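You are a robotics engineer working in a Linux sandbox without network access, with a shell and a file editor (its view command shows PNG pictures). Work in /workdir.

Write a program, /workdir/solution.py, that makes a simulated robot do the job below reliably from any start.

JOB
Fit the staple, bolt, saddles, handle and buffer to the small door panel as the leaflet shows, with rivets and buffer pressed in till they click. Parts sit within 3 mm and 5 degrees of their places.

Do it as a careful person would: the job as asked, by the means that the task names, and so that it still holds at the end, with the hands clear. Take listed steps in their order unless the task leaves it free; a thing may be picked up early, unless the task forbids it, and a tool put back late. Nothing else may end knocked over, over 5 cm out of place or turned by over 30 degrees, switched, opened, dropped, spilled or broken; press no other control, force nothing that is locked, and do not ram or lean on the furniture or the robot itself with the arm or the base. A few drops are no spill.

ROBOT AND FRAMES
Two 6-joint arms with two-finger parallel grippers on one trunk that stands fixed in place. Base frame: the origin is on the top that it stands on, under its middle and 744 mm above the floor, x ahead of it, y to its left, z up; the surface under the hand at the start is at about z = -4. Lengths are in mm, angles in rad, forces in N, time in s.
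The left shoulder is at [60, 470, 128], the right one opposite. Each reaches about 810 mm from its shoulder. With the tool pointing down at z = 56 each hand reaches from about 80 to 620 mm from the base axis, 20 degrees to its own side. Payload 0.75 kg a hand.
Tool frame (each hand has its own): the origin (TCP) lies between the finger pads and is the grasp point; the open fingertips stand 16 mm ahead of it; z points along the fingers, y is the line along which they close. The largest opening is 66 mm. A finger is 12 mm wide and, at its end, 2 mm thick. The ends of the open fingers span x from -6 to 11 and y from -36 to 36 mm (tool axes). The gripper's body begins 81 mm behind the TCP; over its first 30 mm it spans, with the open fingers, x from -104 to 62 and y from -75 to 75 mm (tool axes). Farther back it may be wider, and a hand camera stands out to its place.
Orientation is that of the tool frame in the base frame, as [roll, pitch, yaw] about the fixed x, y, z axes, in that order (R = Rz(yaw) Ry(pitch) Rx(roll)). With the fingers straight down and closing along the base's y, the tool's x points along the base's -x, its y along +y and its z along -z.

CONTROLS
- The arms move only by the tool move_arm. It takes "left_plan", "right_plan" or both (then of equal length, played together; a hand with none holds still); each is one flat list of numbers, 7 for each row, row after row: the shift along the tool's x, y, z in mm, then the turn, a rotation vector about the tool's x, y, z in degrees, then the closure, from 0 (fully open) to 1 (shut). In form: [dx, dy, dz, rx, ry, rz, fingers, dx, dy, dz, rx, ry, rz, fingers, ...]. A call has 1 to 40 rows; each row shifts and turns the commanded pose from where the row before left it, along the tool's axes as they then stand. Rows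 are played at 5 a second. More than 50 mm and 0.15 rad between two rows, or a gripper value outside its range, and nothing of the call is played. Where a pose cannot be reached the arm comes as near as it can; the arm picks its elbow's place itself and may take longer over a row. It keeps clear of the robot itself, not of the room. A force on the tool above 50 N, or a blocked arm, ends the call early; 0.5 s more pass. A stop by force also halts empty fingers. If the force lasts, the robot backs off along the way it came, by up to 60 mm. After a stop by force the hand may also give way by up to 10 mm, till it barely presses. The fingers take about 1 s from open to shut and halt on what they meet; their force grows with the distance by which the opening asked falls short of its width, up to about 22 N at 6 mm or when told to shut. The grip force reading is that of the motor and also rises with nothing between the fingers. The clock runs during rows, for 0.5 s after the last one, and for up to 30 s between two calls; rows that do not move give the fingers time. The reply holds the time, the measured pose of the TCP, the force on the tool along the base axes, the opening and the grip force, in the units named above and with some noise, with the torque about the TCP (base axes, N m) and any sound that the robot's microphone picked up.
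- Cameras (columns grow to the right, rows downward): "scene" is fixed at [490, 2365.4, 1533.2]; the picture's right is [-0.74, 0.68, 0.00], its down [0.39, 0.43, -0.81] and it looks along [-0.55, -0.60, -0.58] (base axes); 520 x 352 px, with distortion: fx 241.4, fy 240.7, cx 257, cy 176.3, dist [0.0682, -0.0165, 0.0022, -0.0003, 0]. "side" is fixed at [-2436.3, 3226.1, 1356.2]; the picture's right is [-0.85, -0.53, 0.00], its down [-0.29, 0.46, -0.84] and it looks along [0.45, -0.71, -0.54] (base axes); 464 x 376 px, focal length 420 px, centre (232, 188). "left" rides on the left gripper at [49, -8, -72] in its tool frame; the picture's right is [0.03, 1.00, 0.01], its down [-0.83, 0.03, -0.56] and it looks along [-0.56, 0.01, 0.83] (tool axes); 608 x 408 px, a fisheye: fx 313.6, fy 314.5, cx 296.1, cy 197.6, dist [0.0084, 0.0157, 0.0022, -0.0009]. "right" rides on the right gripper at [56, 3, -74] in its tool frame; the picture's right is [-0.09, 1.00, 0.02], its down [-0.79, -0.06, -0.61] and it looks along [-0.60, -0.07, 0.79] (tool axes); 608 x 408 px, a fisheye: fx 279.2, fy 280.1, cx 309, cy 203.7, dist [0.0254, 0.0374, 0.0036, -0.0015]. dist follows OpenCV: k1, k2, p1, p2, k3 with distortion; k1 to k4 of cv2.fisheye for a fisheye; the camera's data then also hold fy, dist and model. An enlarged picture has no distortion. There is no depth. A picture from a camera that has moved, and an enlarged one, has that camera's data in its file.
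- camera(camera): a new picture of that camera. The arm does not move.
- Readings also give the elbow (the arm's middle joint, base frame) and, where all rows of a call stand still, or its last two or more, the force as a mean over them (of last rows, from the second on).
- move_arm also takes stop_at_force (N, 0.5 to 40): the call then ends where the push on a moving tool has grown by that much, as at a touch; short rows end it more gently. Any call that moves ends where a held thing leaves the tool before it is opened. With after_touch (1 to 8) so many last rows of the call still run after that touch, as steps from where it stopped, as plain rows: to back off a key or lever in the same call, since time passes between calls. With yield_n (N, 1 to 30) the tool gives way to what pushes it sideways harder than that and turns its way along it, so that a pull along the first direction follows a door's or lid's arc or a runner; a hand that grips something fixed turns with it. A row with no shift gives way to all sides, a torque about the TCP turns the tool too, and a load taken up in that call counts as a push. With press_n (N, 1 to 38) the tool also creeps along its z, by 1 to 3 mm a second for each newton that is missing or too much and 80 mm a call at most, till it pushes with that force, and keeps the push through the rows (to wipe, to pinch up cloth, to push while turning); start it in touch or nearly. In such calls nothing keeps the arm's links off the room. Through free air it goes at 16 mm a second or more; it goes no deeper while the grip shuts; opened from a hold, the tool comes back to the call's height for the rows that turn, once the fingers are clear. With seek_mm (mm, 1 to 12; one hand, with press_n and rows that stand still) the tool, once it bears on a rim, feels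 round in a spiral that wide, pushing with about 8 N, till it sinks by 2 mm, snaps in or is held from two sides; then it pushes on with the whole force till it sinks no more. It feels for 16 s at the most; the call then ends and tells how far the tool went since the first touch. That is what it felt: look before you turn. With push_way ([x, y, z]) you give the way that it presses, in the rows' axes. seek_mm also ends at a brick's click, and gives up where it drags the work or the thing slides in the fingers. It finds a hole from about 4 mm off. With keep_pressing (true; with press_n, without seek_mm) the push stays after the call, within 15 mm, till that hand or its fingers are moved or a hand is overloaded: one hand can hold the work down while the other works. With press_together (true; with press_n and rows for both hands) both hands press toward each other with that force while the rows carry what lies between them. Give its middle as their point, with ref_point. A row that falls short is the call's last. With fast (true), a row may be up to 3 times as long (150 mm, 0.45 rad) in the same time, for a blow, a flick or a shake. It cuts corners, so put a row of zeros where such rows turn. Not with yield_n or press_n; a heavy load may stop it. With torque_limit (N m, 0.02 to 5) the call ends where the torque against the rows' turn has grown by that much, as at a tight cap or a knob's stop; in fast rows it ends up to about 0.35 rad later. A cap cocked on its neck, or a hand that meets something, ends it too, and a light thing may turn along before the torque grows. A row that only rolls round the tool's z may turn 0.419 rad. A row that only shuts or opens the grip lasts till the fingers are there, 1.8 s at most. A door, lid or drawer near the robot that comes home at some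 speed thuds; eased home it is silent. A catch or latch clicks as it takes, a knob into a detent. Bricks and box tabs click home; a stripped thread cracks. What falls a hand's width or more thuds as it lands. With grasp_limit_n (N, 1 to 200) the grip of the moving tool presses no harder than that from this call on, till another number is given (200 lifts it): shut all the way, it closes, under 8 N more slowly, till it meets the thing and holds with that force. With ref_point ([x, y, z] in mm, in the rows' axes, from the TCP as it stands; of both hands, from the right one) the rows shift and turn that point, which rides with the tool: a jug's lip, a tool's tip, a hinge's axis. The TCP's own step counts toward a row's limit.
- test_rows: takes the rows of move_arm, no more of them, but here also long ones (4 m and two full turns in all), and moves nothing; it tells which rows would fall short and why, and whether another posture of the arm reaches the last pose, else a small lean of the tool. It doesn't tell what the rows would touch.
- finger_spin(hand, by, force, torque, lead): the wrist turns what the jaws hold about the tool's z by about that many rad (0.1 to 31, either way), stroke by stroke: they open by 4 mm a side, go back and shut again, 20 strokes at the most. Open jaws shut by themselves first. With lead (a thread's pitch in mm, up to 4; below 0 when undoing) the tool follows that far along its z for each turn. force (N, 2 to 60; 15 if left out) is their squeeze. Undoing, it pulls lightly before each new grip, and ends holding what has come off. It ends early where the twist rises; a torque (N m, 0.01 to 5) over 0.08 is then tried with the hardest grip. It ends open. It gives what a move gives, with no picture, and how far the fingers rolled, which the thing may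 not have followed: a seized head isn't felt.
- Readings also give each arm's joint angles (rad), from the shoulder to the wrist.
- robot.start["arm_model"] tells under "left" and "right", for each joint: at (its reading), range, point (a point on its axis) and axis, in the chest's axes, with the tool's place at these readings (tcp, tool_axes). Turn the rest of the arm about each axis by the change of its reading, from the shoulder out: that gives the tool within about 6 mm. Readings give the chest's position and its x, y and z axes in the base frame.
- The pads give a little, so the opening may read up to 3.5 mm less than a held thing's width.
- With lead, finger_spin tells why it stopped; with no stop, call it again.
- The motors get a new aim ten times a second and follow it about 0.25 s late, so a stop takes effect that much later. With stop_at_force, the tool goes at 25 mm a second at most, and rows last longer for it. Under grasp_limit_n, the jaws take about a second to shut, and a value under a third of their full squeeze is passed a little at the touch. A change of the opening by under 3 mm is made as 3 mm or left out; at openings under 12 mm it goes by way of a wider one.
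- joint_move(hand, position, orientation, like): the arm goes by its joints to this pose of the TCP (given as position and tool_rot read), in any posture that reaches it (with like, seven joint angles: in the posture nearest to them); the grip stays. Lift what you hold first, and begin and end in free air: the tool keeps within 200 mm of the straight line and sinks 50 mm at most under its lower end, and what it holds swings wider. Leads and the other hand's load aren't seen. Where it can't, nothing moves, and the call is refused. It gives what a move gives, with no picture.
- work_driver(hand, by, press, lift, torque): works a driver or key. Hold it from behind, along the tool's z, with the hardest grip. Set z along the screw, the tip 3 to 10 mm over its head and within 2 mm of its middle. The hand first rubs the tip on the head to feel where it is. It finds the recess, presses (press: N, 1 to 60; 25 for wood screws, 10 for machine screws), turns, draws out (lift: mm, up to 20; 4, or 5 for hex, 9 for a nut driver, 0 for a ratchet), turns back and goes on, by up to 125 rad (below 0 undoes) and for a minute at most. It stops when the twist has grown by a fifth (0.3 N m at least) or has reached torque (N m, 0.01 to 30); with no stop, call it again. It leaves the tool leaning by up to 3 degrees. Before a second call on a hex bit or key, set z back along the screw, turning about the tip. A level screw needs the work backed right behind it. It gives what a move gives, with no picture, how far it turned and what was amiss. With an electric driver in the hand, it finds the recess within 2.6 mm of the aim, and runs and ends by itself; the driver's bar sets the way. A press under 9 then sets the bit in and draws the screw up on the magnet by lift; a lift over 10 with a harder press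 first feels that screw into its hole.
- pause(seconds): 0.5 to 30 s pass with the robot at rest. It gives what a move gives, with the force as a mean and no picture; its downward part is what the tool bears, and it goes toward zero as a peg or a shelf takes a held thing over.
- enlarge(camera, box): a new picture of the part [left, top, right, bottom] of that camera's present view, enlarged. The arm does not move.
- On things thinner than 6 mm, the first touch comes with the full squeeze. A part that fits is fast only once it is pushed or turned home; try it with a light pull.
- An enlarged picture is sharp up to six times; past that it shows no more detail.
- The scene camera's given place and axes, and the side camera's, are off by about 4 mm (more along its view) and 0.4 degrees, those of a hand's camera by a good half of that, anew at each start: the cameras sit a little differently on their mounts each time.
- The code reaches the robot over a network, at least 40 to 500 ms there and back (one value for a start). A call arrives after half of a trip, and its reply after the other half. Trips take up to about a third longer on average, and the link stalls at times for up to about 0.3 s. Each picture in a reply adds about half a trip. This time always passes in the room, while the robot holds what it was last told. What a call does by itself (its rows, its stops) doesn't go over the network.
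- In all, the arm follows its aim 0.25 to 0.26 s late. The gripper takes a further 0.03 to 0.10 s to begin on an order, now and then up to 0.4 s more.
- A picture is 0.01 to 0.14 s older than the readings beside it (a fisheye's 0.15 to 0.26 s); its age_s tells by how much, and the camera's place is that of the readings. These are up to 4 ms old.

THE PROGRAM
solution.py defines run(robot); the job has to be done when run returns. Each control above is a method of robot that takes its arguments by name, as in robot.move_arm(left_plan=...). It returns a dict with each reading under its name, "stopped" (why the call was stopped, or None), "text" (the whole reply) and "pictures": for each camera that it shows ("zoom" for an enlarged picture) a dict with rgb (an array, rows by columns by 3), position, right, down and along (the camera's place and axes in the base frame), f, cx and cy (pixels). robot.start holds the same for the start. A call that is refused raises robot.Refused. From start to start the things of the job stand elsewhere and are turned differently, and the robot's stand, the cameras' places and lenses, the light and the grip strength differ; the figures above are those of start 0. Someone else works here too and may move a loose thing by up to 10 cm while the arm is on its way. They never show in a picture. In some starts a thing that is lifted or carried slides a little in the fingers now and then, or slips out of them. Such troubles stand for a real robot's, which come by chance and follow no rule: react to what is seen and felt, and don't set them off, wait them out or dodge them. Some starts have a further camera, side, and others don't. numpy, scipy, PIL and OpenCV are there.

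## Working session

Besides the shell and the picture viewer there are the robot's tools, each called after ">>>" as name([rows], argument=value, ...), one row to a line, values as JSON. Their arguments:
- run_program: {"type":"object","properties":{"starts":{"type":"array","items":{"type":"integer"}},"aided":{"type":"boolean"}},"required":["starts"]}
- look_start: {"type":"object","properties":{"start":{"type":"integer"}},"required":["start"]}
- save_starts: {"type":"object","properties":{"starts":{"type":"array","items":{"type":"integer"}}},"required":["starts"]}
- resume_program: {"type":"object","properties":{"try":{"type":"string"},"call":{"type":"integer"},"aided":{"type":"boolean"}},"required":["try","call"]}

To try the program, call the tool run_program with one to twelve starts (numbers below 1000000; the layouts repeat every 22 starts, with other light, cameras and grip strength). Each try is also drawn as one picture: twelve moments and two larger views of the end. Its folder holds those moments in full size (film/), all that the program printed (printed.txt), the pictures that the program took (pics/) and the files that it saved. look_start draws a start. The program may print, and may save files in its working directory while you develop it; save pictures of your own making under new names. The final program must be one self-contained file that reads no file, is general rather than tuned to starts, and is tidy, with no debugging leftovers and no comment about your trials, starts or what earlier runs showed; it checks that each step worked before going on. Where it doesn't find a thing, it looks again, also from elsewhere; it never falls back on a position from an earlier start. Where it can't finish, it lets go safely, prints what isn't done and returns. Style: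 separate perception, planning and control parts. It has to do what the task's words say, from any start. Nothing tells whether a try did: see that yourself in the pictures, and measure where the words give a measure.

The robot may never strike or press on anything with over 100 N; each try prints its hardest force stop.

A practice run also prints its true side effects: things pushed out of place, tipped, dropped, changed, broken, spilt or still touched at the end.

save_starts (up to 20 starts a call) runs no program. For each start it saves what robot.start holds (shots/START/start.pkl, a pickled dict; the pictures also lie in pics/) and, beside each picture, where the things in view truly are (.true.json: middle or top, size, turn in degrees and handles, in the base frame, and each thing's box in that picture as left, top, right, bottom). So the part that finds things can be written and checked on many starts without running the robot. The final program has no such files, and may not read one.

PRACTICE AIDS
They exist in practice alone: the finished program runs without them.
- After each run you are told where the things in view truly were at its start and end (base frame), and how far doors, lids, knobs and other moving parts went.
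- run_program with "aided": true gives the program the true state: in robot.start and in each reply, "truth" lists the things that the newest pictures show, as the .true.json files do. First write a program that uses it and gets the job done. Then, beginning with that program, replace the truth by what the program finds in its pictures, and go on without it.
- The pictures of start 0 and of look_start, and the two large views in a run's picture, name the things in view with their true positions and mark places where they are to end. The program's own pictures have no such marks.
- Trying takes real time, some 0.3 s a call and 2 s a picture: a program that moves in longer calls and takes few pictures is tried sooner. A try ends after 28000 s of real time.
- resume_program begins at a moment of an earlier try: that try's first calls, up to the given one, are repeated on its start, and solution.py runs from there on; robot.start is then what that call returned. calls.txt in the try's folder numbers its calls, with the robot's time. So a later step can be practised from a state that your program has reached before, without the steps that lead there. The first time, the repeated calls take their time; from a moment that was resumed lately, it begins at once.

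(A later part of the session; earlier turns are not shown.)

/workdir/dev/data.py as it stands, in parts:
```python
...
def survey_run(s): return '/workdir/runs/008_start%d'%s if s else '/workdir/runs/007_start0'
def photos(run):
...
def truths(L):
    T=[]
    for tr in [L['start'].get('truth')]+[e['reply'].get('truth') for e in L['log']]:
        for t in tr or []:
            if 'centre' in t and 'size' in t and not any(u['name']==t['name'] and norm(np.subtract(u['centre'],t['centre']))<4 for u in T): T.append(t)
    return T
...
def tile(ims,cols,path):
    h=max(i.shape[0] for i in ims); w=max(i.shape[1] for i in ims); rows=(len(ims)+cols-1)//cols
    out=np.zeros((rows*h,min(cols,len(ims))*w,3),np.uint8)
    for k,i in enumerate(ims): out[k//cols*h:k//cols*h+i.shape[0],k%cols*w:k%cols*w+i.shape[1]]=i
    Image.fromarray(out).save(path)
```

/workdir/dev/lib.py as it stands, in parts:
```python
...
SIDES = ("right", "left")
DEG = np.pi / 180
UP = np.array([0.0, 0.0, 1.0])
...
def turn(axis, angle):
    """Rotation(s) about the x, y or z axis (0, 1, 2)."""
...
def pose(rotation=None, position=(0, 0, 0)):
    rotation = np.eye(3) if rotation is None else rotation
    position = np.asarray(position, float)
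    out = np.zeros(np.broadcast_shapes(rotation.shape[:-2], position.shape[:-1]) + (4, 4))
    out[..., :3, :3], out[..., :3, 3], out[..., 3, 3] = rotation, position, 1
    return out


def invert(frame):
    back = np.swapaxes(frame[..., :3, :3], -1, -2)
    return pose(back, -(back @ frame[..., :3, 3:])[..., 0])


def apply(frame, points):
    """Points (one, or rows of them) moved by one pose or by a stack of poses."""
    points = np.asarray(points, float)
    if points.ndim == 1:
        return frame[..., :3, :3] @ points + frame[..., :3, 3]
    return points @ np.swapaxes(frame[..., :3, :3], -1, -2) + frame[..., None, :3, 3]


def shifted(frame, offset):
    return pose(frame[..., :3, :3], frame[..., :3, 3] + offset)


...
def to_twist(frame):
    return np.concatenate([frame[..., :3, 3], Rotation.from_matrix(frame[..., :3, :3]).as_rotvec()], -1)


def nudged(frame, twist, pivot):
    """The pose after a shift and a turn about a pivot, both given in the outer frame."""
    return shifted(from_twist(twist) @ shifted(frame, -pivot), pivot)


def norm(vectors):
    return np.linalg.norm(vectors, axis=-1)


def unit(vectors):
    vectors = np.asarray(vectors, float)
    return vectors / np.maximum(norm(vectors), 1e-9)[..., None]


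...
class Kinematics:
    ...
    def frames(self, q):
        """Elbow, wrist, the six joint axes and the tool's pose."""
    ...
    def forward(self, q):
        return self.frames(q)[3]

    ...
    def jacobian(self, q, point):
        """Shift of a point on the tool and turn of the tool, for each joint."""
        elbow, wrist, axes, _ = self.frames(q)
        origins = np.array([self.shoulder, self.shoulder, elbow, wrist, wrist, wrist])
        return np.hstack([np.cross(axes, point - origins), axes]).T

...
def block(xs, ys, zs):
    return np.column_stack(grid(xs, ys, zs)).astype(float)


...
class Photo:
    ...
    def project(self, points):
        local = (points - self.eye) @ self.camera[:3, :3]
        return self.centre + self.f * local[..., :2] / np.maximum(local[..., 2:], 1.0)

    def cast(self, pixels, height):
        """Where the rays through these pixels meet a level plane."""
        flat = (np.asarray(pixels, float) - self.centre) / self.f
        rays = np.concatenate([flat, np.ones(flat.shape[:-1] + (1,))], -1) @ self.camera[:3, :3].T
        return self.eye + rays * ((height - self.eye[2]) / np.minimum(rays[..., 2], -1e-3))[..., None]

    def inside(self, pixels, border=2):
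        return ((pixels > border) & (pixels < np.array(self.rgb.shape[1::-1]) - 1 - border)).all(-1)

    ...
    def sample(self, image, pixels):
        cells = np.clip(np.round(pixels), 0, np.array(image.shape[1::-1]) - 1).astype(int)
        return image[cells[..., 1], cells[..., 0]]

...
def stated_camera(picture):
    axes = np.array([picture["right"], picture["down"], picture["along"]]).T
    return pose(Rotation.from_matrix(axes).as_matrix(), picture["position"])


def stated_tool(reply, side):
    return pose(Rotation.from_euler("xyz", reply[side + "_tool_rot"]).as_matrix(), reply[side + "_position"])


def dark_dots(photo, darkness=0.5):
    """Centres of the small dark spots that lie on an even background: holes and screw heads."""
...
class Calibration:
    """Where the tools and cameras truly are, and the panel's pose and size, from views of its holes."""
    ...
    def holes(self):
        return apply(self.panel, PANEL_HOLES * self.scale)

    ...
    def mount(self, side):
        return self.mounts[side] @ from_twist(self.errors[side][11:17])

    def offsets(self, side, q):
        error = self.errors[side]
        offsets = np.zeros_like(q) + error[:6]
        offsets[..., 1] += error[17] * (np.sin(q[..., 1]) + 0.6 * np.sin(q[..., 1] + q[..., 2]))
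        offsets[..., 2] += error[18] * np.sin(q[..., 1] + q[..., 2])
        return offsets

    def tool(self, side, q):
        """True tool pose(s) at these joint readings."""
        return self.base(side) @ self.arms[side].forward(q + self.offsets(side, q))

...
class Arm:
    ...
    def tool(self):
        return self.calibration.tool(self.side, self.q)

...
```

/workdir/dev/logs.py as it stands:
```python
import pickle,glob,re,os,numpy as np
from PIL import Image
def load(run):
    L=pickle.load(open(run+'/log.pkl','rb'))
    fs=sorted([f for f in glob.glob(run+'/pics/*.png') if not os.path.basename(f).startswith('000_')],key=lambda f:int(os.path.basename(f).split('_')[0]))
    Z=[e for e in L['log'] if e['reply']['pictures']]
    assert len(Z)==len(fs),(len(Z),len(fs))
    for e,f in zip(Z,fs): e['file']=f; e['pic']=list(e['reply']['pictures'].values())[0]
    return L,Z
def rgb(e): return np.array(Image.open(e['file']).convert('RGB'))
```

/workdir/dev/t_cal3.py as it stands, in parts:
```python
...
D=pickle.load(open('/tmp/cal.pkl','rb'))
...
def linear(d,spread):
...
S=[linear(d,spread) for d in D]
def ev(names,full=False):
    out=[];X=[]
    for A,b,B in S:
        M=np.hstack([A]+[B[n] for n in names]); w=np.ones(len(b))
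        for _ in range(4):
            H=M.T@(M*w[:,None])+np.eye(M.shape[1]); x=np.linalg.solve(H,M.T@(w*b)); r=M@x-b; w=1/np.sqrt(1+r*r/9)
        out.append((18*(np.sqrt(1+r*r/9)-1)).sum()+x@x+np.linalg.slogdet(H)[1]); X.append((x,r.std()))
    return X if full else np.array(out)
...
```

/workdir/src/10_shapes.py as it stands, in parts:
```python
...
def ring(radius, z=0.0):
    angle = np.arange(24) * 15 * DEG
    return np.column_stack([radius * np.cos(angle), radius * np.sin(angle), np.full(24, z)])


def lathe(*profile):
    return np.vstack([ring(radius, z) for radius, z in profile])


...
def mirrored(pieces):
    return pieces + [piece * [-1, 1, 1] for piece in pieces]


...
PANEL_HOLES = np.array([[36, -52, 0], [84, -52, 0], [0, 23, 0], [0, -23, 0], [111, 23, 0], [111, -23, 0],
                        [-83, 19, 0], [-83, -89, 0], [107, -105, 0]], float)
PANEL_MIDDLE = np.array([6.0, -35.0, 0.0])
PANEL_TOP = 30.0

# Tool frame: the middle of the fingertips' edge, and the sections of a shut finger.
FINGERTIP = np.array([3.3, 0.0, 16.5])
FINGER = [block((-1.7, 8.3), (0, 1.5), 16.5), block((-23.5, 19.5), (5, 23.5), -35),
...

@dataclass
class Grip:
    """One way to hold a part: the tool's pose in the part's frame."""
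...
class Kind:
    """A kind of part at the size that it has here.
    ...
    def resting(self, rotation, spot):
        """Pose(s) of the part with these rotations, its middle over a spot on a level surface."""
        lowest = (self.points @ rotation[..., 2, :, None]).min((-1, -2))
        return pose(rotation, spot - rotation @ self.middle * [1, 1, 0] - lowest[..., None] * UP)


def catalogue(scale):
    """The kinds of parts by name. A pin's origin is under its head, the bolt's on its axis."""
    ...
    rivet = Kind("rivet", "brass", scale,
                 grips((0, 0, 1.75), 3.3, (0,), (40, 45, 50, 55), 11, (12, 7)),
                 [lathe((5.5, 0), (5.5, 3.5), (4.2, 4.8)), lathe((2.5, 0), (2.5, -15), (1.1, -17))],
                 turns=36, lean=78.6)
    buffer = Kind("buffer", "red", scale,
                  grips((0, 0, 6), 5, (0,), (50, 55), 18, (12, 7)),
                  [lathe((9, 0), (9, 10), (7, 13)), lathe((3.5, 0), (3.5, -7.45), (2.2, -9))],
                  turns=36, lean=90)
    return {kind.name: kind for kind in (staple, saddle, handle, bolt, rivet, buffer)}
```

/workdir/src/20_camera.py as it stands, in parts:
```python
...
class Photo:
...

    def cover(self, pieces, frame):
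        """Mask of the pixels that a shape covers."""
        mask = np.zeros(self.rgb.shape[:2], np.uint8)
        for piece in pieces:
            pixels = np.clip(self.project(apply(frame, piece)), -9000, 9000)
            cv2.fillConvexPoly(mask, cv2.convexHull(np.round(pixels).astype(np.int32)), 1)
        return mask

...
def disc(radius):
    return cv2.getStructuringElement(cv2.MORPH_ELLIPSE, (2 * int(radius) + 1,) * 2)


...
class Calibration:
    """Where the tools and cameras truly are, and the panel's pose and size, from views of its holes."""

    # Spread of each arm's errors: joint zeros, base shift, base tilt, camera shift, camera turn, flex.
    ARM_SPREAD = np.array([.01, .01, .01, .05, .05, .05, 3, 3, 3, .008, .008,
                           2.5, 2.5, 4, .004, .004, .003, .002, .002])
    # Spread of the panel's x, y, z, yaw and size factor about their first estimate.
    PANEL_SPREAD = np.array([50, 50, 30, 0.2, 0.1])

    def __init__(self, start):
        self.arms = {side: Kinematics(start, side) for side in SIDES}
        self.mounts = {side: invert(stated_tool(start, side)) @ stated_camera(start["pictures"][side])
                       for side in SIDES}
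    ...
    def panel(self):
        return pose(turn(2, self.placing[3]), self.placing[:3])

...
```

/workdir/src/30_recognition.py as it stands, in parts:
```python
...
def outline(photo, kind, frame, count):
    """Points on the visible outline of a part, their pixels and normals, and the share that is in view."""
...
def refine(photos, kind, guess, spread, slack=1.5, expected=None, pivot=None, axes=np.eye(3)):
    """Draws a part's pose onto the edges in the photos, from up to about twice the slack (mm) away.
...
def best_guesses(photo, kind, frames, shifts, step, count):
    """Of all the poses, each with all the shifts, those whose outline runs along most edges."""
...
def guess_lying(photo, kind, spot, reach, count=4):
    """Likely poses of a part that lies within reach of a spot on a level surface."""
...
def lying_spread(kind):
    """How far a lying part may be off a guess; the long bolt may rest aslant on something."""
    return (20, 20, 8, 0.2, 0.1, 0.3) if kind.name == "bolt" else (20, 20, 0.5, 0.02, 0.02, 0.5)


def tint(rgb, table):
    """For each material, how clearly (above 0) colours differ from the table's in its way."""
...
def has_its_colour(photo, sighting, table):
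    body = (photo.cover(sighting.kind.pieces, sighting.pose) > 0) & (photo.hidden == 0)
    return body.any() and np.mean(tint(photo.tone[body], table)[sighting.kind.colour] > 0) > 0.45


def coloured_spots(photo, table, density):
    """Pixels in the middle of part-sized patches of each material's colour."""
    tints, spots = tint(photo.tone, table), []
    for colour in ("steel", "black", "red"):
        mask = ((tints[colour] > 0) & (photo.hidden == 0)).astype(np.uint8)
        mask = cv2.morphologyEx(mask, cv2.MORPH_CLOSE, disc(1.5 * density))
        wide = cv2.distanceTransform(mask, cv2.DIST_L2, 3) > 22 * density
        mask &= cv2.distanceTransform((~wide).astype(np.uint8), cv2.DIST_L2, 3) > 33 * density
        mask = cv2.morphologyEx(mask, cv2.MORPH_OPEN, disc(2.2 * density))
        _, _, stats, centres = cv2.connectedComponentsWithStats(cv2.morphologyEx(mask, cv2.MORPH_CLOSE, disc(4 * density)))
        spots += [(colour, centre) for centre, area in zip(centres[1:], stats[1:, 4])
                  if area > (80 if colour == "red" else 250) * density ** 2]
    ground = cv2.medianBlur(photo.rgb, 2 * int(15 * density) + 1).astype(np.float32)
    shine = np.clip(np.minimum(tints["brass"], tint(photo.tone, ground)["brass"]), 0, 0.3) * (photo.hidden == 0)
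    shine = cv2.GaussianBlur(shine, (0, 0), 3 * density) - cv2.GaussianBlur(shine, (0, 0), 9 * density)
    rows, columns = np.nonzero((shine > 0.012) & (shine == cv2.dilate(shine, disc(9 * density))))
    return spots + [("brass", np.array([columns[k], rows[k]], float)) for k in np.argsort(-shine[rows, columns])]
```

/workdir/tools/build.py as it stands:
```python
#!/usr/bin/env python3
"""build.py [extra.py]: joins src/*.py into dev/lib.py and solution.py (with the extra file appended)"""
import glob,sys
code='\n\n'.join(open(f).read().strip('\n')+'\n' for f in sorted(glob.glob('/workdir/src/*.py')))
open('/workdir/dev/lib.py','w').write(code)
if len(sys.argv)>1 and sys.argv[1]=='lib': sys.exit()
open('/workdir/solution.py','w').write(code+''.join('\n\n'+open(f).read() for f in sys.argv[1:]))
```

```bash
cd /workdir && python3 - <<'E'
import sys; sys.path.insert(0,'/workdir/dev')
from t_seed import *
for k in (5,10):
    L,Z=load('/workdir/runs/012_start%d'%k); m0=Calibration(L['start']).mounts['right']
    R=np.array([to_twist(invert(stated_tool(e['last'],'right'))@stated_camera(e['pic'])@invert(m0))*[1,1,1,1e3,1e3,1e3] for e in Z])
    print(k,R.mean(0),R.std(0))
import t_cal3 as m
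d=m.D[0]; x,s=m.ev([],True)[0]; cal=d['cal']; cal.placing=cal.placing+x[:5]*cal.PANEL_SPREAD; cal.errors=dict(zip(SIDES,x[13:].reshape(2,-1)*m.spread))
out=[]
for v in d['V']:
    C=cal.tool(v['side'],v['q'])@cal.mount(v['side']); W=cal.holes[v['h']]; c=W.mean(0)
    def r(t): l=apply(invert(nudged(C,np.r_[t[:3],0,0,t[3]],c)),W); return (v['c']+v['f']*l[:,:2]/l[:,2:]-v['u']).ravel()
    f=least_squares(r,np.zeros(4)); out.append(np.r_[v['q'],f.x*[1,1,1,1e3],f.fun.std()])
out=np.array(out); print(out[np.argsort(out[:,5])])
E
```

```text
5 [-0.03  0.17  0.12 -0.35  1.03  0.52] [0.18 0.17 0.15 0.84 0.66 0.69]
10 [-0.13 -0.09 -0.14  1.75 -1.02  0.38] [0.14 0.17 0.19 1.01 0.76 0.6 ]
[[ 0.69  0.48  1.34  0.44  1.35 -2.25  0.32  0.21 -0.36  0.34  0.11]
 [ 0.68  0.4   1.57  0.54  1.15 -2.12  0.5  -0.07 -0.36  2.23  0.14]
 [ 0.75  0.65  0.87  0.26  1.7  -2.07  0.7   0.2  -0.56 -1.19  0.07]
 [ 1.08  0.36  1.35 -0.19  1.26 -2.06  0.3  -0.24  0.15  0.86  0.05]
 [ 0.96  0.77  0.58 -0.04  1.86 -1.89 -0.51  0.29 -0.49 -3.76  0.06]
 [ 0.62  0.35  1.46  0.43  1.33 -1.83  0.24  0.33 -0.02  1.3   0.12]
 [ 0.77  0.18  1.8   0.42  0.9  -1.8   0.34  0.02 -0.18  1.16  0.14]
 [ 0.92  0.7   0.87  0.05  1.68 -1.68 -0.07  0.42 -0.04 -1.12  0.09]
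 [ 1.01  0.71  0.67 -0.12  1.83 -1.61 -0.05  0.38  0.28 -1.83  0.06]
 [ 0.7   0.64  0.96  0.33  1.69 -1.41  0.63  0.39 -0.6  -2.08  0.12]
 [ 0.8   0.69  0.94  0.25  1.65 -1.32  0.69  0.4  -0.03 -0.82  0.09]
 [ 0.59  0.19  1.76  0.54  1.15 -1.3   0.24  0.13 -0.11  1.71  0.14]
 [ 1.14  0.75  0.61 -0.29  1.88 -1.26 -1.18  0.17 -0.21 -0.55  0.04]
 [ 1.31  0.23  1.6  -0.58  1.14 -1.22  0.29 -0.44  0.15  2.02  0.04]
 [ 1.34  0.62  0.97 -0.58  1.67 -1.08  0.02 -0.41  0.15  0.08  0.02]
 [ 1.08  0.7   0.7  -0.2   1.84 -1.03 -0.55  0.21  0.22 -1.83  0.04]
 [ 0.78  0.83  0.64  0.29  1.88 -1.02  0.14  1.23 -0.05 -2.99  0.04]
 [ 0.95  0.01  2.08  0.18  0.52 -1.01  0.35 -0.33  0.2   2.2   0.15]
 [ 0.91  0.39  1.38  0.09  1.27 -0.97 -0.11  0.33 -0.04  0.44  0.07]
 [ 0.93  0.72  0.76  0.05  1.79 -0.89 -0.09  0.62 -0.07 -3.    0.04]
 [ 1.08  0.71  0.71 -0.19  1.83 -0.77 -0.46  0.19  0.09 -1.97  0.05]
 [ 0.77  0.72  0.78  0.24  1.82 -0.77  0.37  0.87  0.04 -1.59  0.04]
 [ 1.35  0.72  0.92 -0.58  1.69 -0.56 -0.27 -0.17  0.28 -0.24  0.02]
 [ 1.33  0.59  1.05 -0.54  1.61 -0.54 -0.37 -0.46  0.21  0.28  0.03]
 [ 0.72  0.81  0.67  0.37  1.9  -0.51  0.41  1.21 -0.13 -2.52  0.04]
 [ 1.08  0.72  0.78 -0.16  1.77 -0.5  -0.32  0.37 -0.05 -1.67  0.02]
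 [ 1.21  0.73  0.58 -0.36  1.97 -0.45 -1.12 -0.39 -0.13 -3.53  0.05]
 [ 1.2   0.73  0.75 -0.35  1.8  -0.43 -0.43 -0.06 -0.05 -1.58  0.02]
 [ 1.3   0.79  0.69 -0.48  1.87 -0.12 -0.83 -0.44 -0.1  -2.5   0.03]
 [ 1.41  0.75  0.8  -0.63  1.83 -0.03 -0.63 -0.72  0.05 -0.86  0.05]
 [ 1.06  0.54  0.92 -0.12  1.75  0.01 -0.08  0.63  0.14 -0.84  0.03]
 [ 1.46  0.61  0.95 -0.63  1.79  0.06 -0.17 -0.59  0.15  0.36  0.03]
 [ 1.21  0.44  1.15 -0.3   1.57  0.16 -0.22  0.06  0.15  0.74  0.04]
 [ 1.33  0.64  0.84 -0.46  1.83  0.23 -0.45 -0.16  0.11 -0.59  0.02]
 [ 1.3   0.63  0.94 -0.45  1.7   0.23 -1.18  0.02 -0.14  3.99  0.06]
 [ 1.32  0.69  0.88 -0.47  1.75  0.5  -0.41  0.06  0.23 -0.39  0.03]
 [ 1.34  0.65  0.83 -0.46  1.81  0.51 -0.07 -0.35 -0.42  0.13  0.05]
 [ 1.4   0.85  0.63 -0.61  1.93  0.52 -0.95 -1.13  0.03 -2.75  0.05]
 [ 0.71  0.55  1.06  0.42  1.66  0.8   0.8   0.85 -0.49  1.45  0.06]
 [ 1.4   0.09  1.73 -0.55  1.15  0.8   0.36 -0.07 -0.28  1.47  0.05]
 [ 0.85  0.33  1.4   0.25  1.34  0.8   0.38  0.83  0.27  0.96  0.05]
 [ 1.26 -0.01  2.07 -0.6   0.63  0.81  0.    0.07  0.2   1.99  0.07]
 [ 1.33 -0.19  2.14 -0.58  0.76  0.82 -0.07 -0.17 -0.67  2.04  0.08]
 [ 1.1   0.24  1.49 -0.13  1.23  0.83  0.41  0.44  0.14  1.3   0.06]
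 [ 1.43  0.06  1.84 -0.64  1.04  0.92  0.11 -0.31 -0.15  1.91  0.05]
 [ 1.36 -0.19  2.24 -0.77  0.63  1.04 -0.14 -0.38 -0.21  2.37  0.06]
 [ 0.99  0.46  0.84  0.25  1.81  1.06  0.29  0.58  0.15 -0.35  0.04]
 [ 1.48  0.48  1.27 -0.67  1.5   1.1   0.19 -0.15 -0.    1.32  0.08]
 [ 1.34  0.51  1.2  -0.51  1.49  1.17  0.08  0.14 -0.16  0.94  0.07]
 [ 1.2   0.5   1.15 -0.28  1.48  1.21  0.2   0.54  0.2   0.72  0.06]
 [ 1.38  0.7   0.79 -0.49  1.8   1.34 -0.48 -0.46 -0.13 -1.28  0.08]
 [ 1.58  0.44  1.47 -0.82  1.4   1.34  0.34 -0.35  0.2   0.87  0.09]
 [ 1.41  0.25  1.66 -0.65  1.12  1.36  0.8  -0.31 -0.1   0.93  0.07]
 [ 1.2   0.59  1.03 -0.29  1.56  1.46 -0.04 -0.31 -0.25  1.92  0.07]
 [ 1.12  0.69  0.66 -0.12  1.84  1.63 -0.28  0.21  0.09 -2.46  0.07]
 [ 1.25  0.74  0.59 -0.29  1.89  1.71 -1.   -0.19 -0.16 -2.96  0.09]
 [ 1.49  0.64  0.99 -0.63  1.67  1.74  0.03 -0.1   0.46  0.56  0.09]
 [ 1.51  0.66  1.07 -0.7   1.62  1.8   0.32 -0.1   0.53  0.39  0.09]
 [ 1.09  0.39  1.24 -0.08  1.39  1.87  0.46  0.39  0.16  0.5   0.06]
 [ 1.33  0.26  1.59 -0.51  1.1   1.95  0.17 -0.32  0.31  1.2   0.07]
 [ 1.38  0.71  0.8  -0.5   1.75  2.08 -0.16 -0.22  0.21 -1.38  0.06]
 [ 1.6   0.74  1.04 -0.86  1.67  2.09 -0.03 -0.13  0.34  1.9   0.18]
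 [ 1.34  0.64  0.97 -0.5   1.62  2.1   0.07 -0.1  -0.08 -0.27  0.05]]
```

```bash
cd /workdir && cat > /tmp/v.py <<'E'
import sys; sys.path.insert(0,'/workdir/dev')
import t_cal3 as m
from t_cal3 import *
old=m.feats
def feats(cal,v):
    F=old(cal,v); K=cal.arms[v['side']]; q=v['q']; d=cal.offsets(v['side'],q); qt=q+d; el,wr,ax,X=K.frames(qt); T=K.forward(q); p=X[:3,3]
    rot=lambda a,p:np.r_[np.cross(p,a),a]; sh=lambda a:np.r_[a,0,0,0]
    F={k:[5*x for x in f] for k,f in F.items() if k[:2] not in('sg','di') and 'sin2_' not in k}
    F['tw1a'],F['tw1b']=[[x] for x in F.pop('twist1')]
    J0=K.jacobian(qt,np.zeros(3))
    for j in range(6):
        for i in range(6):
            if i!=j: F['c%d<-%d'%(j,i)]=[J0[:,j]*q[i]*.05]
            if i<j: a,b=J0[:,i],J0[:,j]; F['L%d%d'%(i,j)]=[np.r_[np.cross(a[3:],b[:3])-np.cross(b[3:],a[:3]),np.cross(a[3:],b[3:])]*.05]
    F['Rw2']=[rot(UP*.05,p)]; F['Rww2']=[rot(UP*.05,wr)]
    for j in range(3): F['mr%d'%j]=[rot(X[:3,j]*.05,p)]; F['br%d'%j]=[rot(np.eye(3)[j]*.05,K.shoulder)]
    return F
m.feats=feats
d=pickle.load(open('/tmp/cal.pkl','rb'))[0]; d['V']=[v for v in d['V'] if abs(v['q'][5]-.23)>.01]
m.S=[linear(d,spread)]; A,b,B=m.S[0]; N=list(B); B=np.column_stack([B[n][:,0] for n in N])
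M=np.eye(len(b))-A@np.linalg.solve(A.T@A+np.eye(A.shape[1]),A.T); H=B.T@M@B+np.eye(len(N)); g=B.T@M@b; c0=b@M@b; print(c0,len(N))
for n in (1,2,3):
    I=np.array(list(itertools.combinations(range(len(N)),n))); x=np.linalg.solve(H[I[:,:,None],I[:,None,:]],g[I][...,None])[...,0]; c=c0-(x*g[I]).sum(1)
    for k in np.argsort(c)[:8]: print(int(c[k]),[N[i] for i in I[k]],x[k]*50)
E
python3 /tmp/v.py
```

```text
3032.8067302906006 85
1708 ['Rww2'] [-5.4]
1730 ['Rw2'] [-11.78]
1934 ['c4<-0'] [7.41]
1951 ['c4<-3'] [-4.96]
2180 ['c5<-2'] [-4.02]
2185 ['c2<-0'] [8.35]
2215 ['side'] [11.21]
2237 ['c5<-4'] [4.77]
1124 ['c2<-0', 'L23'] [10.04  4.27]
1124 ['twist2', 'c2<-0'] [ 4.27 10.04]
1215 ['tw1b', 'L23'] [4.32 7.  ]
1215 ['twist2', 'tw1b'] [7.   4.32]
1229 ['twist4', 'Rww2'] [-3.54 -5.  ]
1229 ['L45', 'Rww2'] [-3.54 -5.  ]
1248 ['c5<-2', 'Rww2'] [-3.03 -4.65]
1266 ['twist4', 'Rw2'] [ -3.49 -10.82]
1016 ['tw1b', 'L23', 'c3<-4'] [ 4.42 10.3  -4.23]
1016 ['twist2', 'tw1b', 'c3<-4'] [10.3   4.42 -4.23]
1040 ['tw1b', 'c3<-2', 'L23'] [ 4.32  3.28 10.14]
1040 ['twist2', 'tw1b', 'c3<-2'] [10.14  4.32  3.28]
1044 ['tw1b', 'c2<-0', 'L23'] [1.98 6.47 5.61]
1044 ['twist2', 'tw1b', 'c2<-0'] [5.61 1.98 6.47]
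1052 ['tw1b', 'c2<-3', 'L23'] [ 2.76 -3.03  6.1 ]
1052 ['twist2', 'tw1b', 'c2<-3'] [ 6.1   2.76 -3.03]
```

```bash
cd /workdir && cat > /tmp/v.py <<'E'
import sys; sys.path.insert(0,'/workdir/dev')
from t_seed import *
ims=[]
RACK=np.vstack([block((-60,-30,0,30),(-16,16),16),[62,0,16],block((-73,73),(-25,25),16)]); STAND=block((-60,60),(-49,49),6.5)
for k in range(12):
    L,cal,P=photos(survey_run(k)); z=cal.placing[2]-30*cal.scale; s=cal.scale
    o=[]
    for pat,c in ((RACK,[303.4,-77.2,-30]),(STAND,[-318.3,59.5,-30])):
        W=apply(cal.panel,(pat+c)*s)
        for dk in (.5,.7):
            d=np.vstack([p.cast(dark_dots(p,dk),W[0,2]) for p in P]); o.append((''.join(str(min(9,n)) for n in (norm(W[:,None]-d)<6).sum(1)),len(d)))
    print(k,o)
    if k not in (1,9): continue
    G=block(np.arange(850,-200,-2),np.arange(700,-700,-2),z); best=np.zeros(len(G)); im=np.zeros((len(G),3),np.uint8)
    for p in P:
        u=p.project(G); w=unit(p.eye-G)[:,2]*p.inside(u)*(p.sample(p.hidden,u)==0); m=w>best; best[m]=w[m]; im[m]=p.sample(p.rgb,u[m])
    im=im.reshape(525,700,3).copy(); im[25::50,::3]=255; im[::3,::50]=255; ims.append(im)
tile(ims,2,'/tmp/a.png')
E
python3 /tmp/v.py
```

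```text
0 [('4444222236421', 326), ('6545343446231', 505), ('0111', 326), ('0010', 505)]
1 [('0112010100000', 316), ('0112010100000', 673), ('0020', 316), ('0010', 673)]
2 [('4323222224422', 287), ('5444343435432', 698), ('2232', 287), ('2220', 698)]
3 [('0000000000000', 364), ('0000000010000', 633), ('0000', 364), ('0000', 633)]
4 [('4413222224422', 274), ('5524232335422', 636), ('3260', 274), ('3140', 636)]
5 [('3211222233322', 269), ('3423343343123', 586), ('0130', 269), ('1020', 586)]
6 [('0000000000000', 326), ('0000000000000', 697), ('0010', 326), ('0010', 697)]
7 [('0000000000000', 274), ('0011120110000', 592), ('0000', 274), ('0000', 592)]
8 [('2212220000000', 278), ('3424230000000', 556), ('0000', 278), ('0000', 556)]
9 [('0000000001100', 280), ('0000000002200', 566), ('0030', 280), ('0020', 566)]
10 [('1111000001100', 313), ('1111000001100', 597), ('0020', 313), ('1020', 597)]
11 [('4333333324432', 282), ('5555555535532', 537), ('3332', 282), ('3321', 537)]
```

View /tmp/a.png

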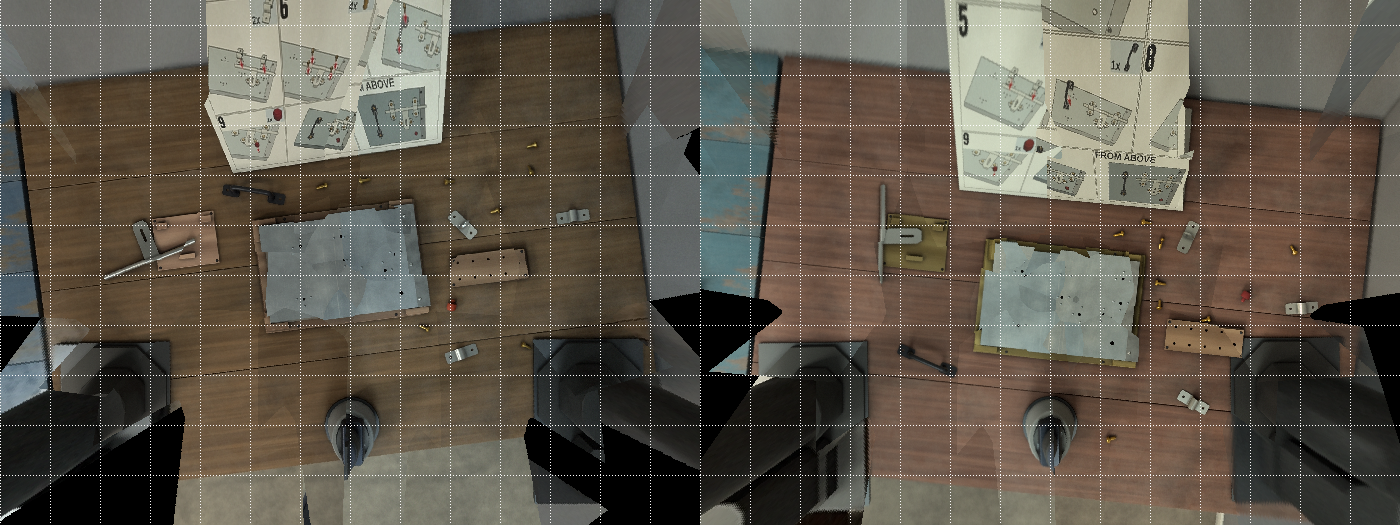

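```bash
cd /workdir && sed -i 's/ARM_SPREAD = np.array(\[.01, .01, .01,/ARM_SPREAD = np.array([.025, .01, .01,/' src/20_camera.py && python3 - <<'E'
s=open('/workdir/src/10_shapes.py').read()
s=s.replace('''    return {kind.name: kind for kind in (staple, saddle, handle, bolt, rivet, buffer)}
''','''    return {kind.name: kind for kind in (staple, saddle, handle, bolt, rivet, buffer)}


def furniture(scale):
    """The rivet rack and the bolt's stand, which are screwed to the bench."""
    holes = np.vstack([block((-60, -30, 0, 30), (-16, 16), 16), block((-73, 73), (-25, 25), 16)])
    rack = Kind("rack", "wood", scale, [], [block((-78, 78), (-30, 30), (0, 16))],
                rims=[ring(2.8) + hole for hole in holes] + [ring(3.8) + [62, 0, 16]])
    cleats = mirrored([block((37, 58), (30, 42), (0, 16))]) + [block((-16, 16), (-37.5, -29.5), (0, 16))]
    stand = Kind("stand", "wood", scale, [], [block((-65, 65), (-54, 54), (0, 6))] + cleats,
                 rims=[ring(3) + screw for screw in block((-60, 60), (-49, 49), 6)] + [cleat[1::2] for cleat in cleats])
    return rack, stand


@dataclass(eq=False)
class Seat:
    """The place of one part, in the panel's frame."""
    name: str
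    position: tuple
    yaw: float = 0.0


def rivet_seats(*holes):
    return [Seat("rivet", PANEL_HOLES[hole] + Kind.PLATE * UP) for hole in holes]


STEPS = ([Seat("staple", (60, -52, 0))], rivet_seats(0, 1), [Seat("bolt", (60, 0, 6.2))],
         [Seat("saddle", (x, 0, 0), np.pi / 2) for x in (0, 111)], rivet_seats(2, 3, 4, 5),
         [Seat("handle", (-83, -35, 0), np.pi / 2)], rivet_seats(6, 7), [Seat("buffer", PANEL_HOLES[8])])
SEATS = [seat for step in STEPS for seat in step]
''')
s=s.replace('''PANEL_TOP = 30.0
''','''PANEL_TOP = 30.0
PANEL_IN_JIG = ([block((-155, 158), (-135, 65), (-30, 0)), block((-170, 163), (-151, 81), (-30, -22))]
                + [block(xs, (-146, 76), (-30, -8)) for xs in ((-166, -112), (95, 163))])
''')
open('/workdir/src/10_shapes.py','w').write(s)
s=open('/workdir/src/30_recognition.py').read()
s=s.replace("@dataclass\nclass Sighting","@dataclass(eq=False)\nclass Sighting")
s=s.replace('''    shine = cv2.GaussianBlur(shine, (0, 0), 3 * density) - cv2.GaussianBlur(shine, (0, 0), 9 * density)
    rows, columns = np.nonzero((shine > 0.012) & (shine == cv2.dilate(shine, disc(9 * density))))
    return spots + [("brass", np.array([columns[k], rows[k]], float)) for k in np.argsort(-shine[rows, columns])]
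''','''    shine = cv2.GaussianBlur(shine, (0, 0), 5 * density) * (5 * density) ** 2
    xx, xy, yy = (cv2.Sobel(shine, -1, 2 - k, k) / 4 for k in range(3))
    bump = -(xx + yy) / 2 - 1.2 * np.hypot((xx - yy) / 2, xy)
    rows, columns = np.nonzero((bump > 0.002) & (bump == cv2.dilate(bump, disc(9 * density))))
    return spots + [("brass", np.array([columns[k], rows[k]], float)) for k in np.argsort(-bump[rows, columns])]
''')
s=s.replace('''        mask = cv2.morphologyEx(mask, cv2.MORPH_OPEN, disc(2.2 * density))
        _, _, stats, centres = cv2.connectedComponentsWithStats(cv2.morphologyEx(mask, cv2.MORPH_CLOSE, disc(4 * density)))
''','''        mask = cv2.morphologyEx(mask, cv2.MORPH_OPEN, disc(2.2 * density))
        mask = cv2.morphologyEx(mask, cv2.MORPH_CLOSE, disc(7 * density))
        _, _, stats, centres = cv2.connectedComponentsWithStats(mask)
''')
open('/workdir/src/30_recognition.py','w').write(s)
E
cat > src/40_bench.py <<'E'
# ======================================================================================
# Perception: what stands and lies on the bench
# ======================================================================================

class Relief:
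    """Height of the obstacles over the bench, in cells of 1 mm, widened by three margins."""
    CORNER = np.array([-250, -700])
    MARGINS = (1, 4, 10)

    def __init__(self, level, pieces):
        heights = np.full((1400, 1100), level, np.float32)
        for piece in sorted(pieces, key=lambda piece: piece[:, 2].max()):
            hull = cv2.convexHull(np.round(16 * (piece[:, :2] - self.CORNER)).astype(np.int32))
            cv2.fillConvexPoly(heights, hull, piece[:, 2].max(), shift=4)
        self.maps = {margin: cv2.dilate(heights, disc(margin)) for margin in self.MARGINS}

    def height(self, points, margin):
        x, y = (np.clip(points[..., k] - self.CORNER[k] + 0.5, 0, size - 1).astype(np.int32)
                for k, size in enumerate((1100, 1400)))
        return self.maps[margin][y, x]

    def clearance(self, points, margin):
        """How far rows of points stay above everything within the margin."""
        return (points[..., 2] - self.height(points, margin)).min(-1)

    def hides(self, points, eye):
        slope = (eye - points) / np.maximum((eye - points)[..., 2:], 1.0)
        return self.clearance(points[..., None, :] + slope[..., None, :] * [[8], [16], [24]], 1) < 0


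class Bench:
    """The table with its fixed things, the loose parts and the parts that are in their seats."""

    def __init__(self, calibration):
        self.panel, self.scale = calibration.panel, calibration.scale
        self.level = self.panel[2, 3] - PANEL_TOP * self.scale
        self.kinds = catalogue(self.scale)
        self.shoulders = np.array([calibration.arms[side].shoulder for side in SIDES])
        self.overviews = [photo for photo, _, _ in calibration.sightings]
        self.furniture = {kind: None for kind in furniture(self.scale)}
        self.leaflet = None
        self.loose, self.fitted = [], {}
        self.wood = {side: self._table_colour(side) for side in SIDES}

    def _table_colour(self, side):
        around = block(np.arange(-300, 301, 8), np.arange(-280, 100, 8), -PANEL_TOP)
        around = apply(self.panel, self.scale * around[(abs(around[:, 0]) > 190) | (around[:, 1] < -175)])
        return np.median(np.vstack([photo.sample(photo.tone, photo.project(around[photo.shows(around)]))
                                    for photo in self.overviews if photo.side == side]), 0)

    def seat_pose(self, seat):
        return self.panel @ pose(turn(2, seat.yaw), self.scale * np.array(seat.position))

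    def missing(self):
        """The kinds of which fewer parts are known than the job needs."""
        known = [part.kind for part in self.loose + list(self.fitted.values())]
        return [kind for name, kind in self.kinds.items() if known.count(kind) < sum(s.name == name for s in SEATS)]

    def on_panel(self, points, border=0):
        local = apply(invert(self.panel), points)[..., :2]
        low, high = self.scale * PANEL_IN_JIG[0][[0, -1], :2]
        return ((local > low + border) & (local < high - border)).all(-1)

    def wall_gap(self, points):
        """How far points keep from where walls may be: beside the arms' feet and behind the leaflet."""
        local = (points - self.panel[:3, 3]) @ self.panel[:3, :2]
        right, left = apply(invert(self.panel), self.shoulders)[:, 0]
        front = 110 if self.leaflet is None else apply(invert(self.panel), self.leaflet[0][:3, 3])[1]
        return np.minimum(np.minimum(right + 105 - local[..., 0], local[..., 0] - left + 160), front + 180 - local[..., 1])

    def relief(self, without=None):
        pieces = [apply(self.panel, self.scale * piece) for piece in PANEL_IN_JIG]
        pieces += [ring(52, 900) - [50, 0, 0]] + [ring(78, 70) + shoulder for shoulder in self.shoulders]
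        frame, width = self.leaflet or (self.panel @ pose(None, self.scale * np.array([0, 100, -PANEL_TOP])), 700)
        pieces += [apply(frame, block((-width / 2, width / 2), (depth, 0.48 * width), 1.4 * depth + 12))
                   for depth in np.arange(-2, 0.48 * width, 4)]
        for thing in self.loose + list(self.fitted.values()) + list(self.furniture.values()):
            if thing is not None and thing is not without:
                pieces += [apply(thing.pose, piece) for piece in thing.kind.pieces]
        return Relief(self.level, pieces)

    def find_furniture(self, photo):
        """Looks for the rack and the stand, which stand square to the panel."""
        spot = photo.cast(np.array(photo.rgb.shape[:2]) / 2, self.level)
        span = np.arange(-270, 271, 3.0)
        shifts = block(span, span, 0)
        shifts = shifts[photo.shows(spot + shifts) & ~self.on_panel(spot + shifts, -40)]
        for kind, known in self.furniture.items():
            if not len(shifts) or (known and known.support * known.shown > 0.6):
                continue
            frames = kind.resting(self.panel[:3, :3] @ turn(2, np.arange(-4, 5, 2) * DEG), spot + shifts.mean(0))
            for _, guess in best_guesses(photo, kind, frames, shifts - shifts.mean(0), 3, 3):
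                seen = refine([photo], kind, guess, (20, 20, 1, 0.005, 0.005, 0.05), 3)
                if seen.support > 0.55 and seen.support * seen.shown > (known.support * known.shown if known else 0.36):
                    self.furniture[kind] = known = seen

    def find_leaflet(self):
        """Finds the leaflet's lower edge: a long step from wood to paper beyond the panel."""
        along, away = np.arange(-440, 441, 5.0), np.arange(95, 330, 2.0)
        floor = shifted(self.panel, -PANEL_TOP * self.scale * UP)
        cells = apply(floor, block(along, away, 0))
        votes, views = np.zeros(len(cells)), np.zeros(len(cells))
        for photo in self.overviews:
            shown = photo.shows(cells) & ~self.on_panel(photo.cast(photo.project(cells), self.panel[2, 3]), -3)
            pale = tint(photo.sample(photo.tone, photo.project(cells)), self.wood[photo.side])["steel"] > 0
            votes, views = votes + (shown & pale), views + shown
        paper = ((votes + 0.005) / (views + 0.01)).reshape(len(along), -1)
        best = 40
        for slant in np.arange(-9, 9.1, 0.5) * DEG:
            rows = np.arange(len(away)) + np.round(along * np.tan(slant) / 2).astype(int)[:, None]
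            sheared = np.take_along_axis(paper, np.clip(rows, 0, len(away) - 1), 1)
            step = np.clip(2 * (sheared[:, 2:] - sheared[:, :-2]) - 1, 0, 1)
            row = step.sum(0).argmax()
            if step[:, row].sum() > best:
                best = step[:, row].sum()
                runs, count = ndimage.label(sheared[:, row + 2:row + 5].mean(1) > 0.35)
                run = along[runs == 1 + ndimage.sum(step[:, row], runs, range(1, count + 1)).argmax()]
                middle = (run.mean(), away[row + 1] + run.mean() * np.tan(slant), 0)
                self.leaflet = floor @ pose(turn(2, slant), middle), np.ptp(run) + 8

    def suspects(self, photo):
        """Rough sightings, in an overview, of parts that are not known yet."""
        relief, wood = self.relief(), self.wood[photo.side]
        density = photo.density(photo.cast(np.array(photo.rgb.shape[:2]) / 2, self.level))
        found = []
        for colour, pixel in coloured_spots(photo, wood, np.clip(density, 0.8, 3)):
            spot = photo.cast(pixel, self.panel[2, 3] + 4) - 4 * UP
            if not self.on_panel(spot):
                spot = photo.cast(pixel, self.level + 4) - 4 * UP
            elif colour == "steel":
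                continue
            if relief.height(spot, 1) > spot[2] + 35 or self.wall_gap(spot) < -20 or spot[0] < -90:
                continue
            if any(covers(photo, part, pixel) for part in found + self.loose + list(self.fitted.values())):
                continue
            seen = self.identify(photo, [kind for kind in self.kinds.values() if kind.colour == colour], spot, 0.4)
            if seen:
                found.append(seen)
        return found

    def identify(self, photo, kinds, spot, stray):
        """The best fitting part of these kinds that lies near a spot, if any is likely."""
        sightings = [refine([photo], kind, guess, lying_spread(kind), 0.5 + kind.radius / 30)
                     for kind in kinds for score, guess in guess_lying(photo, kind, spot, 7 + stray * kind.radius)
                     if score > 0.55]
        sightings = [seen for seen in sightings if has_its_colour(photo, seen, self.wood[photo.side])]
        return max(sightings, key=lambda seen: seen.support + 0.2 * (seen.kind.name == "bolt"), default=None)


def covers(photo, part, pixel):
    """Whether a part appears at a pixel, or within a few mm of it."""
    near = 4 * photo.density(part.middle)
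    if norm(photo.project(part.middle) - pixel) > (1 + part.kind.radius / 3) * near:
        return False
    return photo.sample(photo.cover(part.kind.pieces, part.pose), pixel + lathe((near / 2, 0), (near, 0))[:, :2]).any()
E
python3 - <<'E'
s=open('/workdir/src/20_camera.py').read()
s=s.replace('''    def cover(self''','''    def shows(self, points):
        pixels = self.project(points)
        return self.inside(pixels) & (self.sample(self.hidden, pixels) == 0)

    def cover(self''')
open('/workdir/src/20_camera.py','w').write(s)
E
python3 tools/build.py lib
cat >> dev/data.py <<'E'
NAME={'wide-footed staple':'staple','heavy hasp bolt':'bolt','bolt saddle':'saddle','pull handle':'handle','brass rivet':'rivet','rubber buffer':'buffer'}
def overlay(p,things,im=None,col=(0,255,0),n=160):
    im=p.rgb.copy() if im is None else im
    for t in things:
        if t is None: continue
        for u in outline(p,t.kind,t.pose,n)[1]: cv2.circle(im,tuple(np.round(u*16).astype(int)),10,col,-1,cv2.LINE_AA,4)
    return im
E
cat > dev/t_bench.py <<'E'
import sys,time; sys.path.insert(0,'/workdir/dev')
from data import *
for k in map(int,sys.argv[1:]):
    L,cal,P=photos(survey_run(k)); T=[t for t in truths(L) if t['name'] in NAME]; P=[p for p in P if p.tag!='leaflet']
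    cal.sightings=[(p,0,0) for p in P if p.tag!='survey']; B=Bench(cal); B.overviews=P; t0=time.time()
    B.find_leaflet(); t1=time.time()
    for p in P: B.find_furniture(p)
    t2=time.time(); lf=[t for t in truths(L) if t['name']=='door leaflet'][0]
    print(k,'leaf',apply(invert(B.leaflet[0]),lf['centre'])[:2]-[0,lf['size'][1]/2],B.leaflet[1]-lf['size'][0],'%.1f'%(to_twist(B.leaflet[0])[5]/DEG-lf['yaw']),[f and ('%.2f %.2f'%(f.support,f.shown),(to_twist(invert(B.panel)@f.pose)/[B.scale,B.scale,1,1,1,DEG])[[0,1,5]].round(1).tolist()) for f in B.furniture.values()])
    res=[[] for t in T]; false=[]
    for p in P:
        if p.tag!='survey': continue
        for s in B.suspects(p):
            if s.shown<.6: continue
            hit=[i for i,t in enumerate(T) if NAME[t['name']]==s.kind.name and norm(s.middle-t['centre'])<20]
            if hit: res[hit[0]].append(int(100*s.support))
            else: false.append((int(100*s.support),s.kind.name[:3],*s.middle[:2].astype(int).tolist()))
    print('   %.1f %.1f %.0fs'%(t1-t0,t2-t1,time.time()-t2),' '.join('%s%s'%(NAME[t['name']][:3],str(r).replace(' ','')) for t,r in zip(T,res))); print('   false',len(false),sorted(false)[::-1][:5])
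E
export OMP_NUM_THREADS=1 OPENBLAS_NUM_THREADS=1; (python3 dev/t_bench.py 0 1 2 3 4 5 > /tmp/o1 2>&1 &  python3 dev/t_bench.py 6 7 8 9 10 11 > /tmp/o2 2>&1; wait); cat /tmp/o1 /tmp/o2
```

```text
Traceback (most recent call last):
  File "/workdir/dev/t_bench.py", line 9, in <module>
    print(k,'leaf',apply(invert(B.leaflet[0]),lf['centre'])[:2]-[0,lf['size'][1]/2],B.leaflet[1]-lf['size'][0],'%.1f'%(to_twist(B.leaflet[0])[5]/DEG-lf['yaw']),[f and ('%.2f %.2f'%(f.support,f.shown),(to_twist(invert(B.panel)@f.pose)/[B.scale,B.scale,1,1,1,DEG])[[0,1,5]].round(1).tolist()) for f in B.furniture.values()])
                                ~~~~~~~~~^^^
TypeError: 'NoneType' object is not subscriptable
6 leaf [2.24 1.41] 13.0 0.7 [('0.71 0.95', [296.5, -75.1, -0.1]), ('0.70 1.00', [-311.0, 58.0, 0.0])]
   0.2 2.9 20s sta[84,81,80,81] bol[72,84] sad[81,77] sad[78,85] han[82,77] riv[51,53,60,63] riv[71,69,48,72] riv[65,62,54,61] riv[61,72] riv[63,59,54,65] riv[48,59,59,58] riv[67] riv[55] buf[77,80,74,75]
   false 20 [(48, 'riv', 480, 229), (45, 'riv', 35, -255), (45, 'bol', 471, -88), (42, 'riv', 259, -233), (39, 'riv', 264, -363)]
7 leaf [-1.23 -3.25] 13.0 0.2 [('0.79 1.00', [311.8, -77.6, -0.1]), ('0.58 1.00', [-327.3, 60.2, -0.1])]
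   0.1 3.2 28s sta[84,81,84] bol[70,79,73,70] sad[86] sad[79,75,79,78] han[66,70,68] riv[54,63,57] riv[55,49] riv[48,57,47,44] riv[59,62,44,61] riv[50,52] riv[52,58] riv[50,55] riv[66] buf[59,49]
   false 102 [(71, 'bol', 572, -24), (62, 'riv', 416, 345), (59, 'riv', 427, 245), (56, 'riv', 422, 235), (56, 'riv', 344, 282)]
Traceback (most recent call last):
  File "/workdir/dev/t_bench.py", line 9, in <module>
    print(k,'leaf',apply(invert(B.leaflet[0]),lf['centre'])[:2]-[0,lf['size'][1]/2],B.leaflet[1]-lf['size'][0],'%.1f'%(to_twist(B.leaflet[0])[5]/DEG-lf['yaw']),[f and ('%.2f %.2f'%(f.support,f.shown),(to_twist(invert(B.panel)@f.pose)/[B.scale,B.scale,1,1,1,DEG])[[0,1,5]].round(1).tolist()) for f in B.furniture.values()])
                                ~~~~~~~~~^^^
TypeError: 'NoneType' object is not subscriptable
```

```bash
cd /workdir && cat > /tmp/v.py <<'E'
import sys,time; sys.path.insert(0,'/workdir/dev')
from data import *
ims=[]
for k in range(12):
    L,cal,P=photos(survey_run(k)); P=[p for p in P if p.tag!='leaflet']
    cal.sightings=[(p,0,0) for p in P if p.tag!='survey']; self=Bench(cal); self.overviews=P
    along, away = np.arange(-440, 441, 5.0), np.arange(95, 330, 2.0)
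    floor = shifted(self.panel, -PANEL_TOP * self.scale * UP)
    cells = apply(floor, block(along, away, 0))
    votes, views = np.zeros(len(cells)), np.zeros(len(cells))
    for photo in self.overviews:
        shown = photo.shows(cells) & ~self.on_panel(photo.cast(photo.project(cells), self.panel[2, 3]), -3)
        pale = tint(photo.sample(photo.tone, photo.project(cells)), self.wood[photo.side])["steel"] > 0
        votes, views = votes + (shown & pale), views + shown
    paper = ((votes + 0.005) / (views + 0.01)).reshape(len(along), -1)
    ims.append(np.dstack([cv2.resize((paper.T[::-1]*255).astype(np.uint8),None,fx=2,fy=1,interpolation=0)]*3)); ims[-1][0]=ims[-1][:,0]=(255,0,0)
tile(ims,3,'/tmp/a.png')
E
python3 /tmp/v.py
```

```text
(no output)
```

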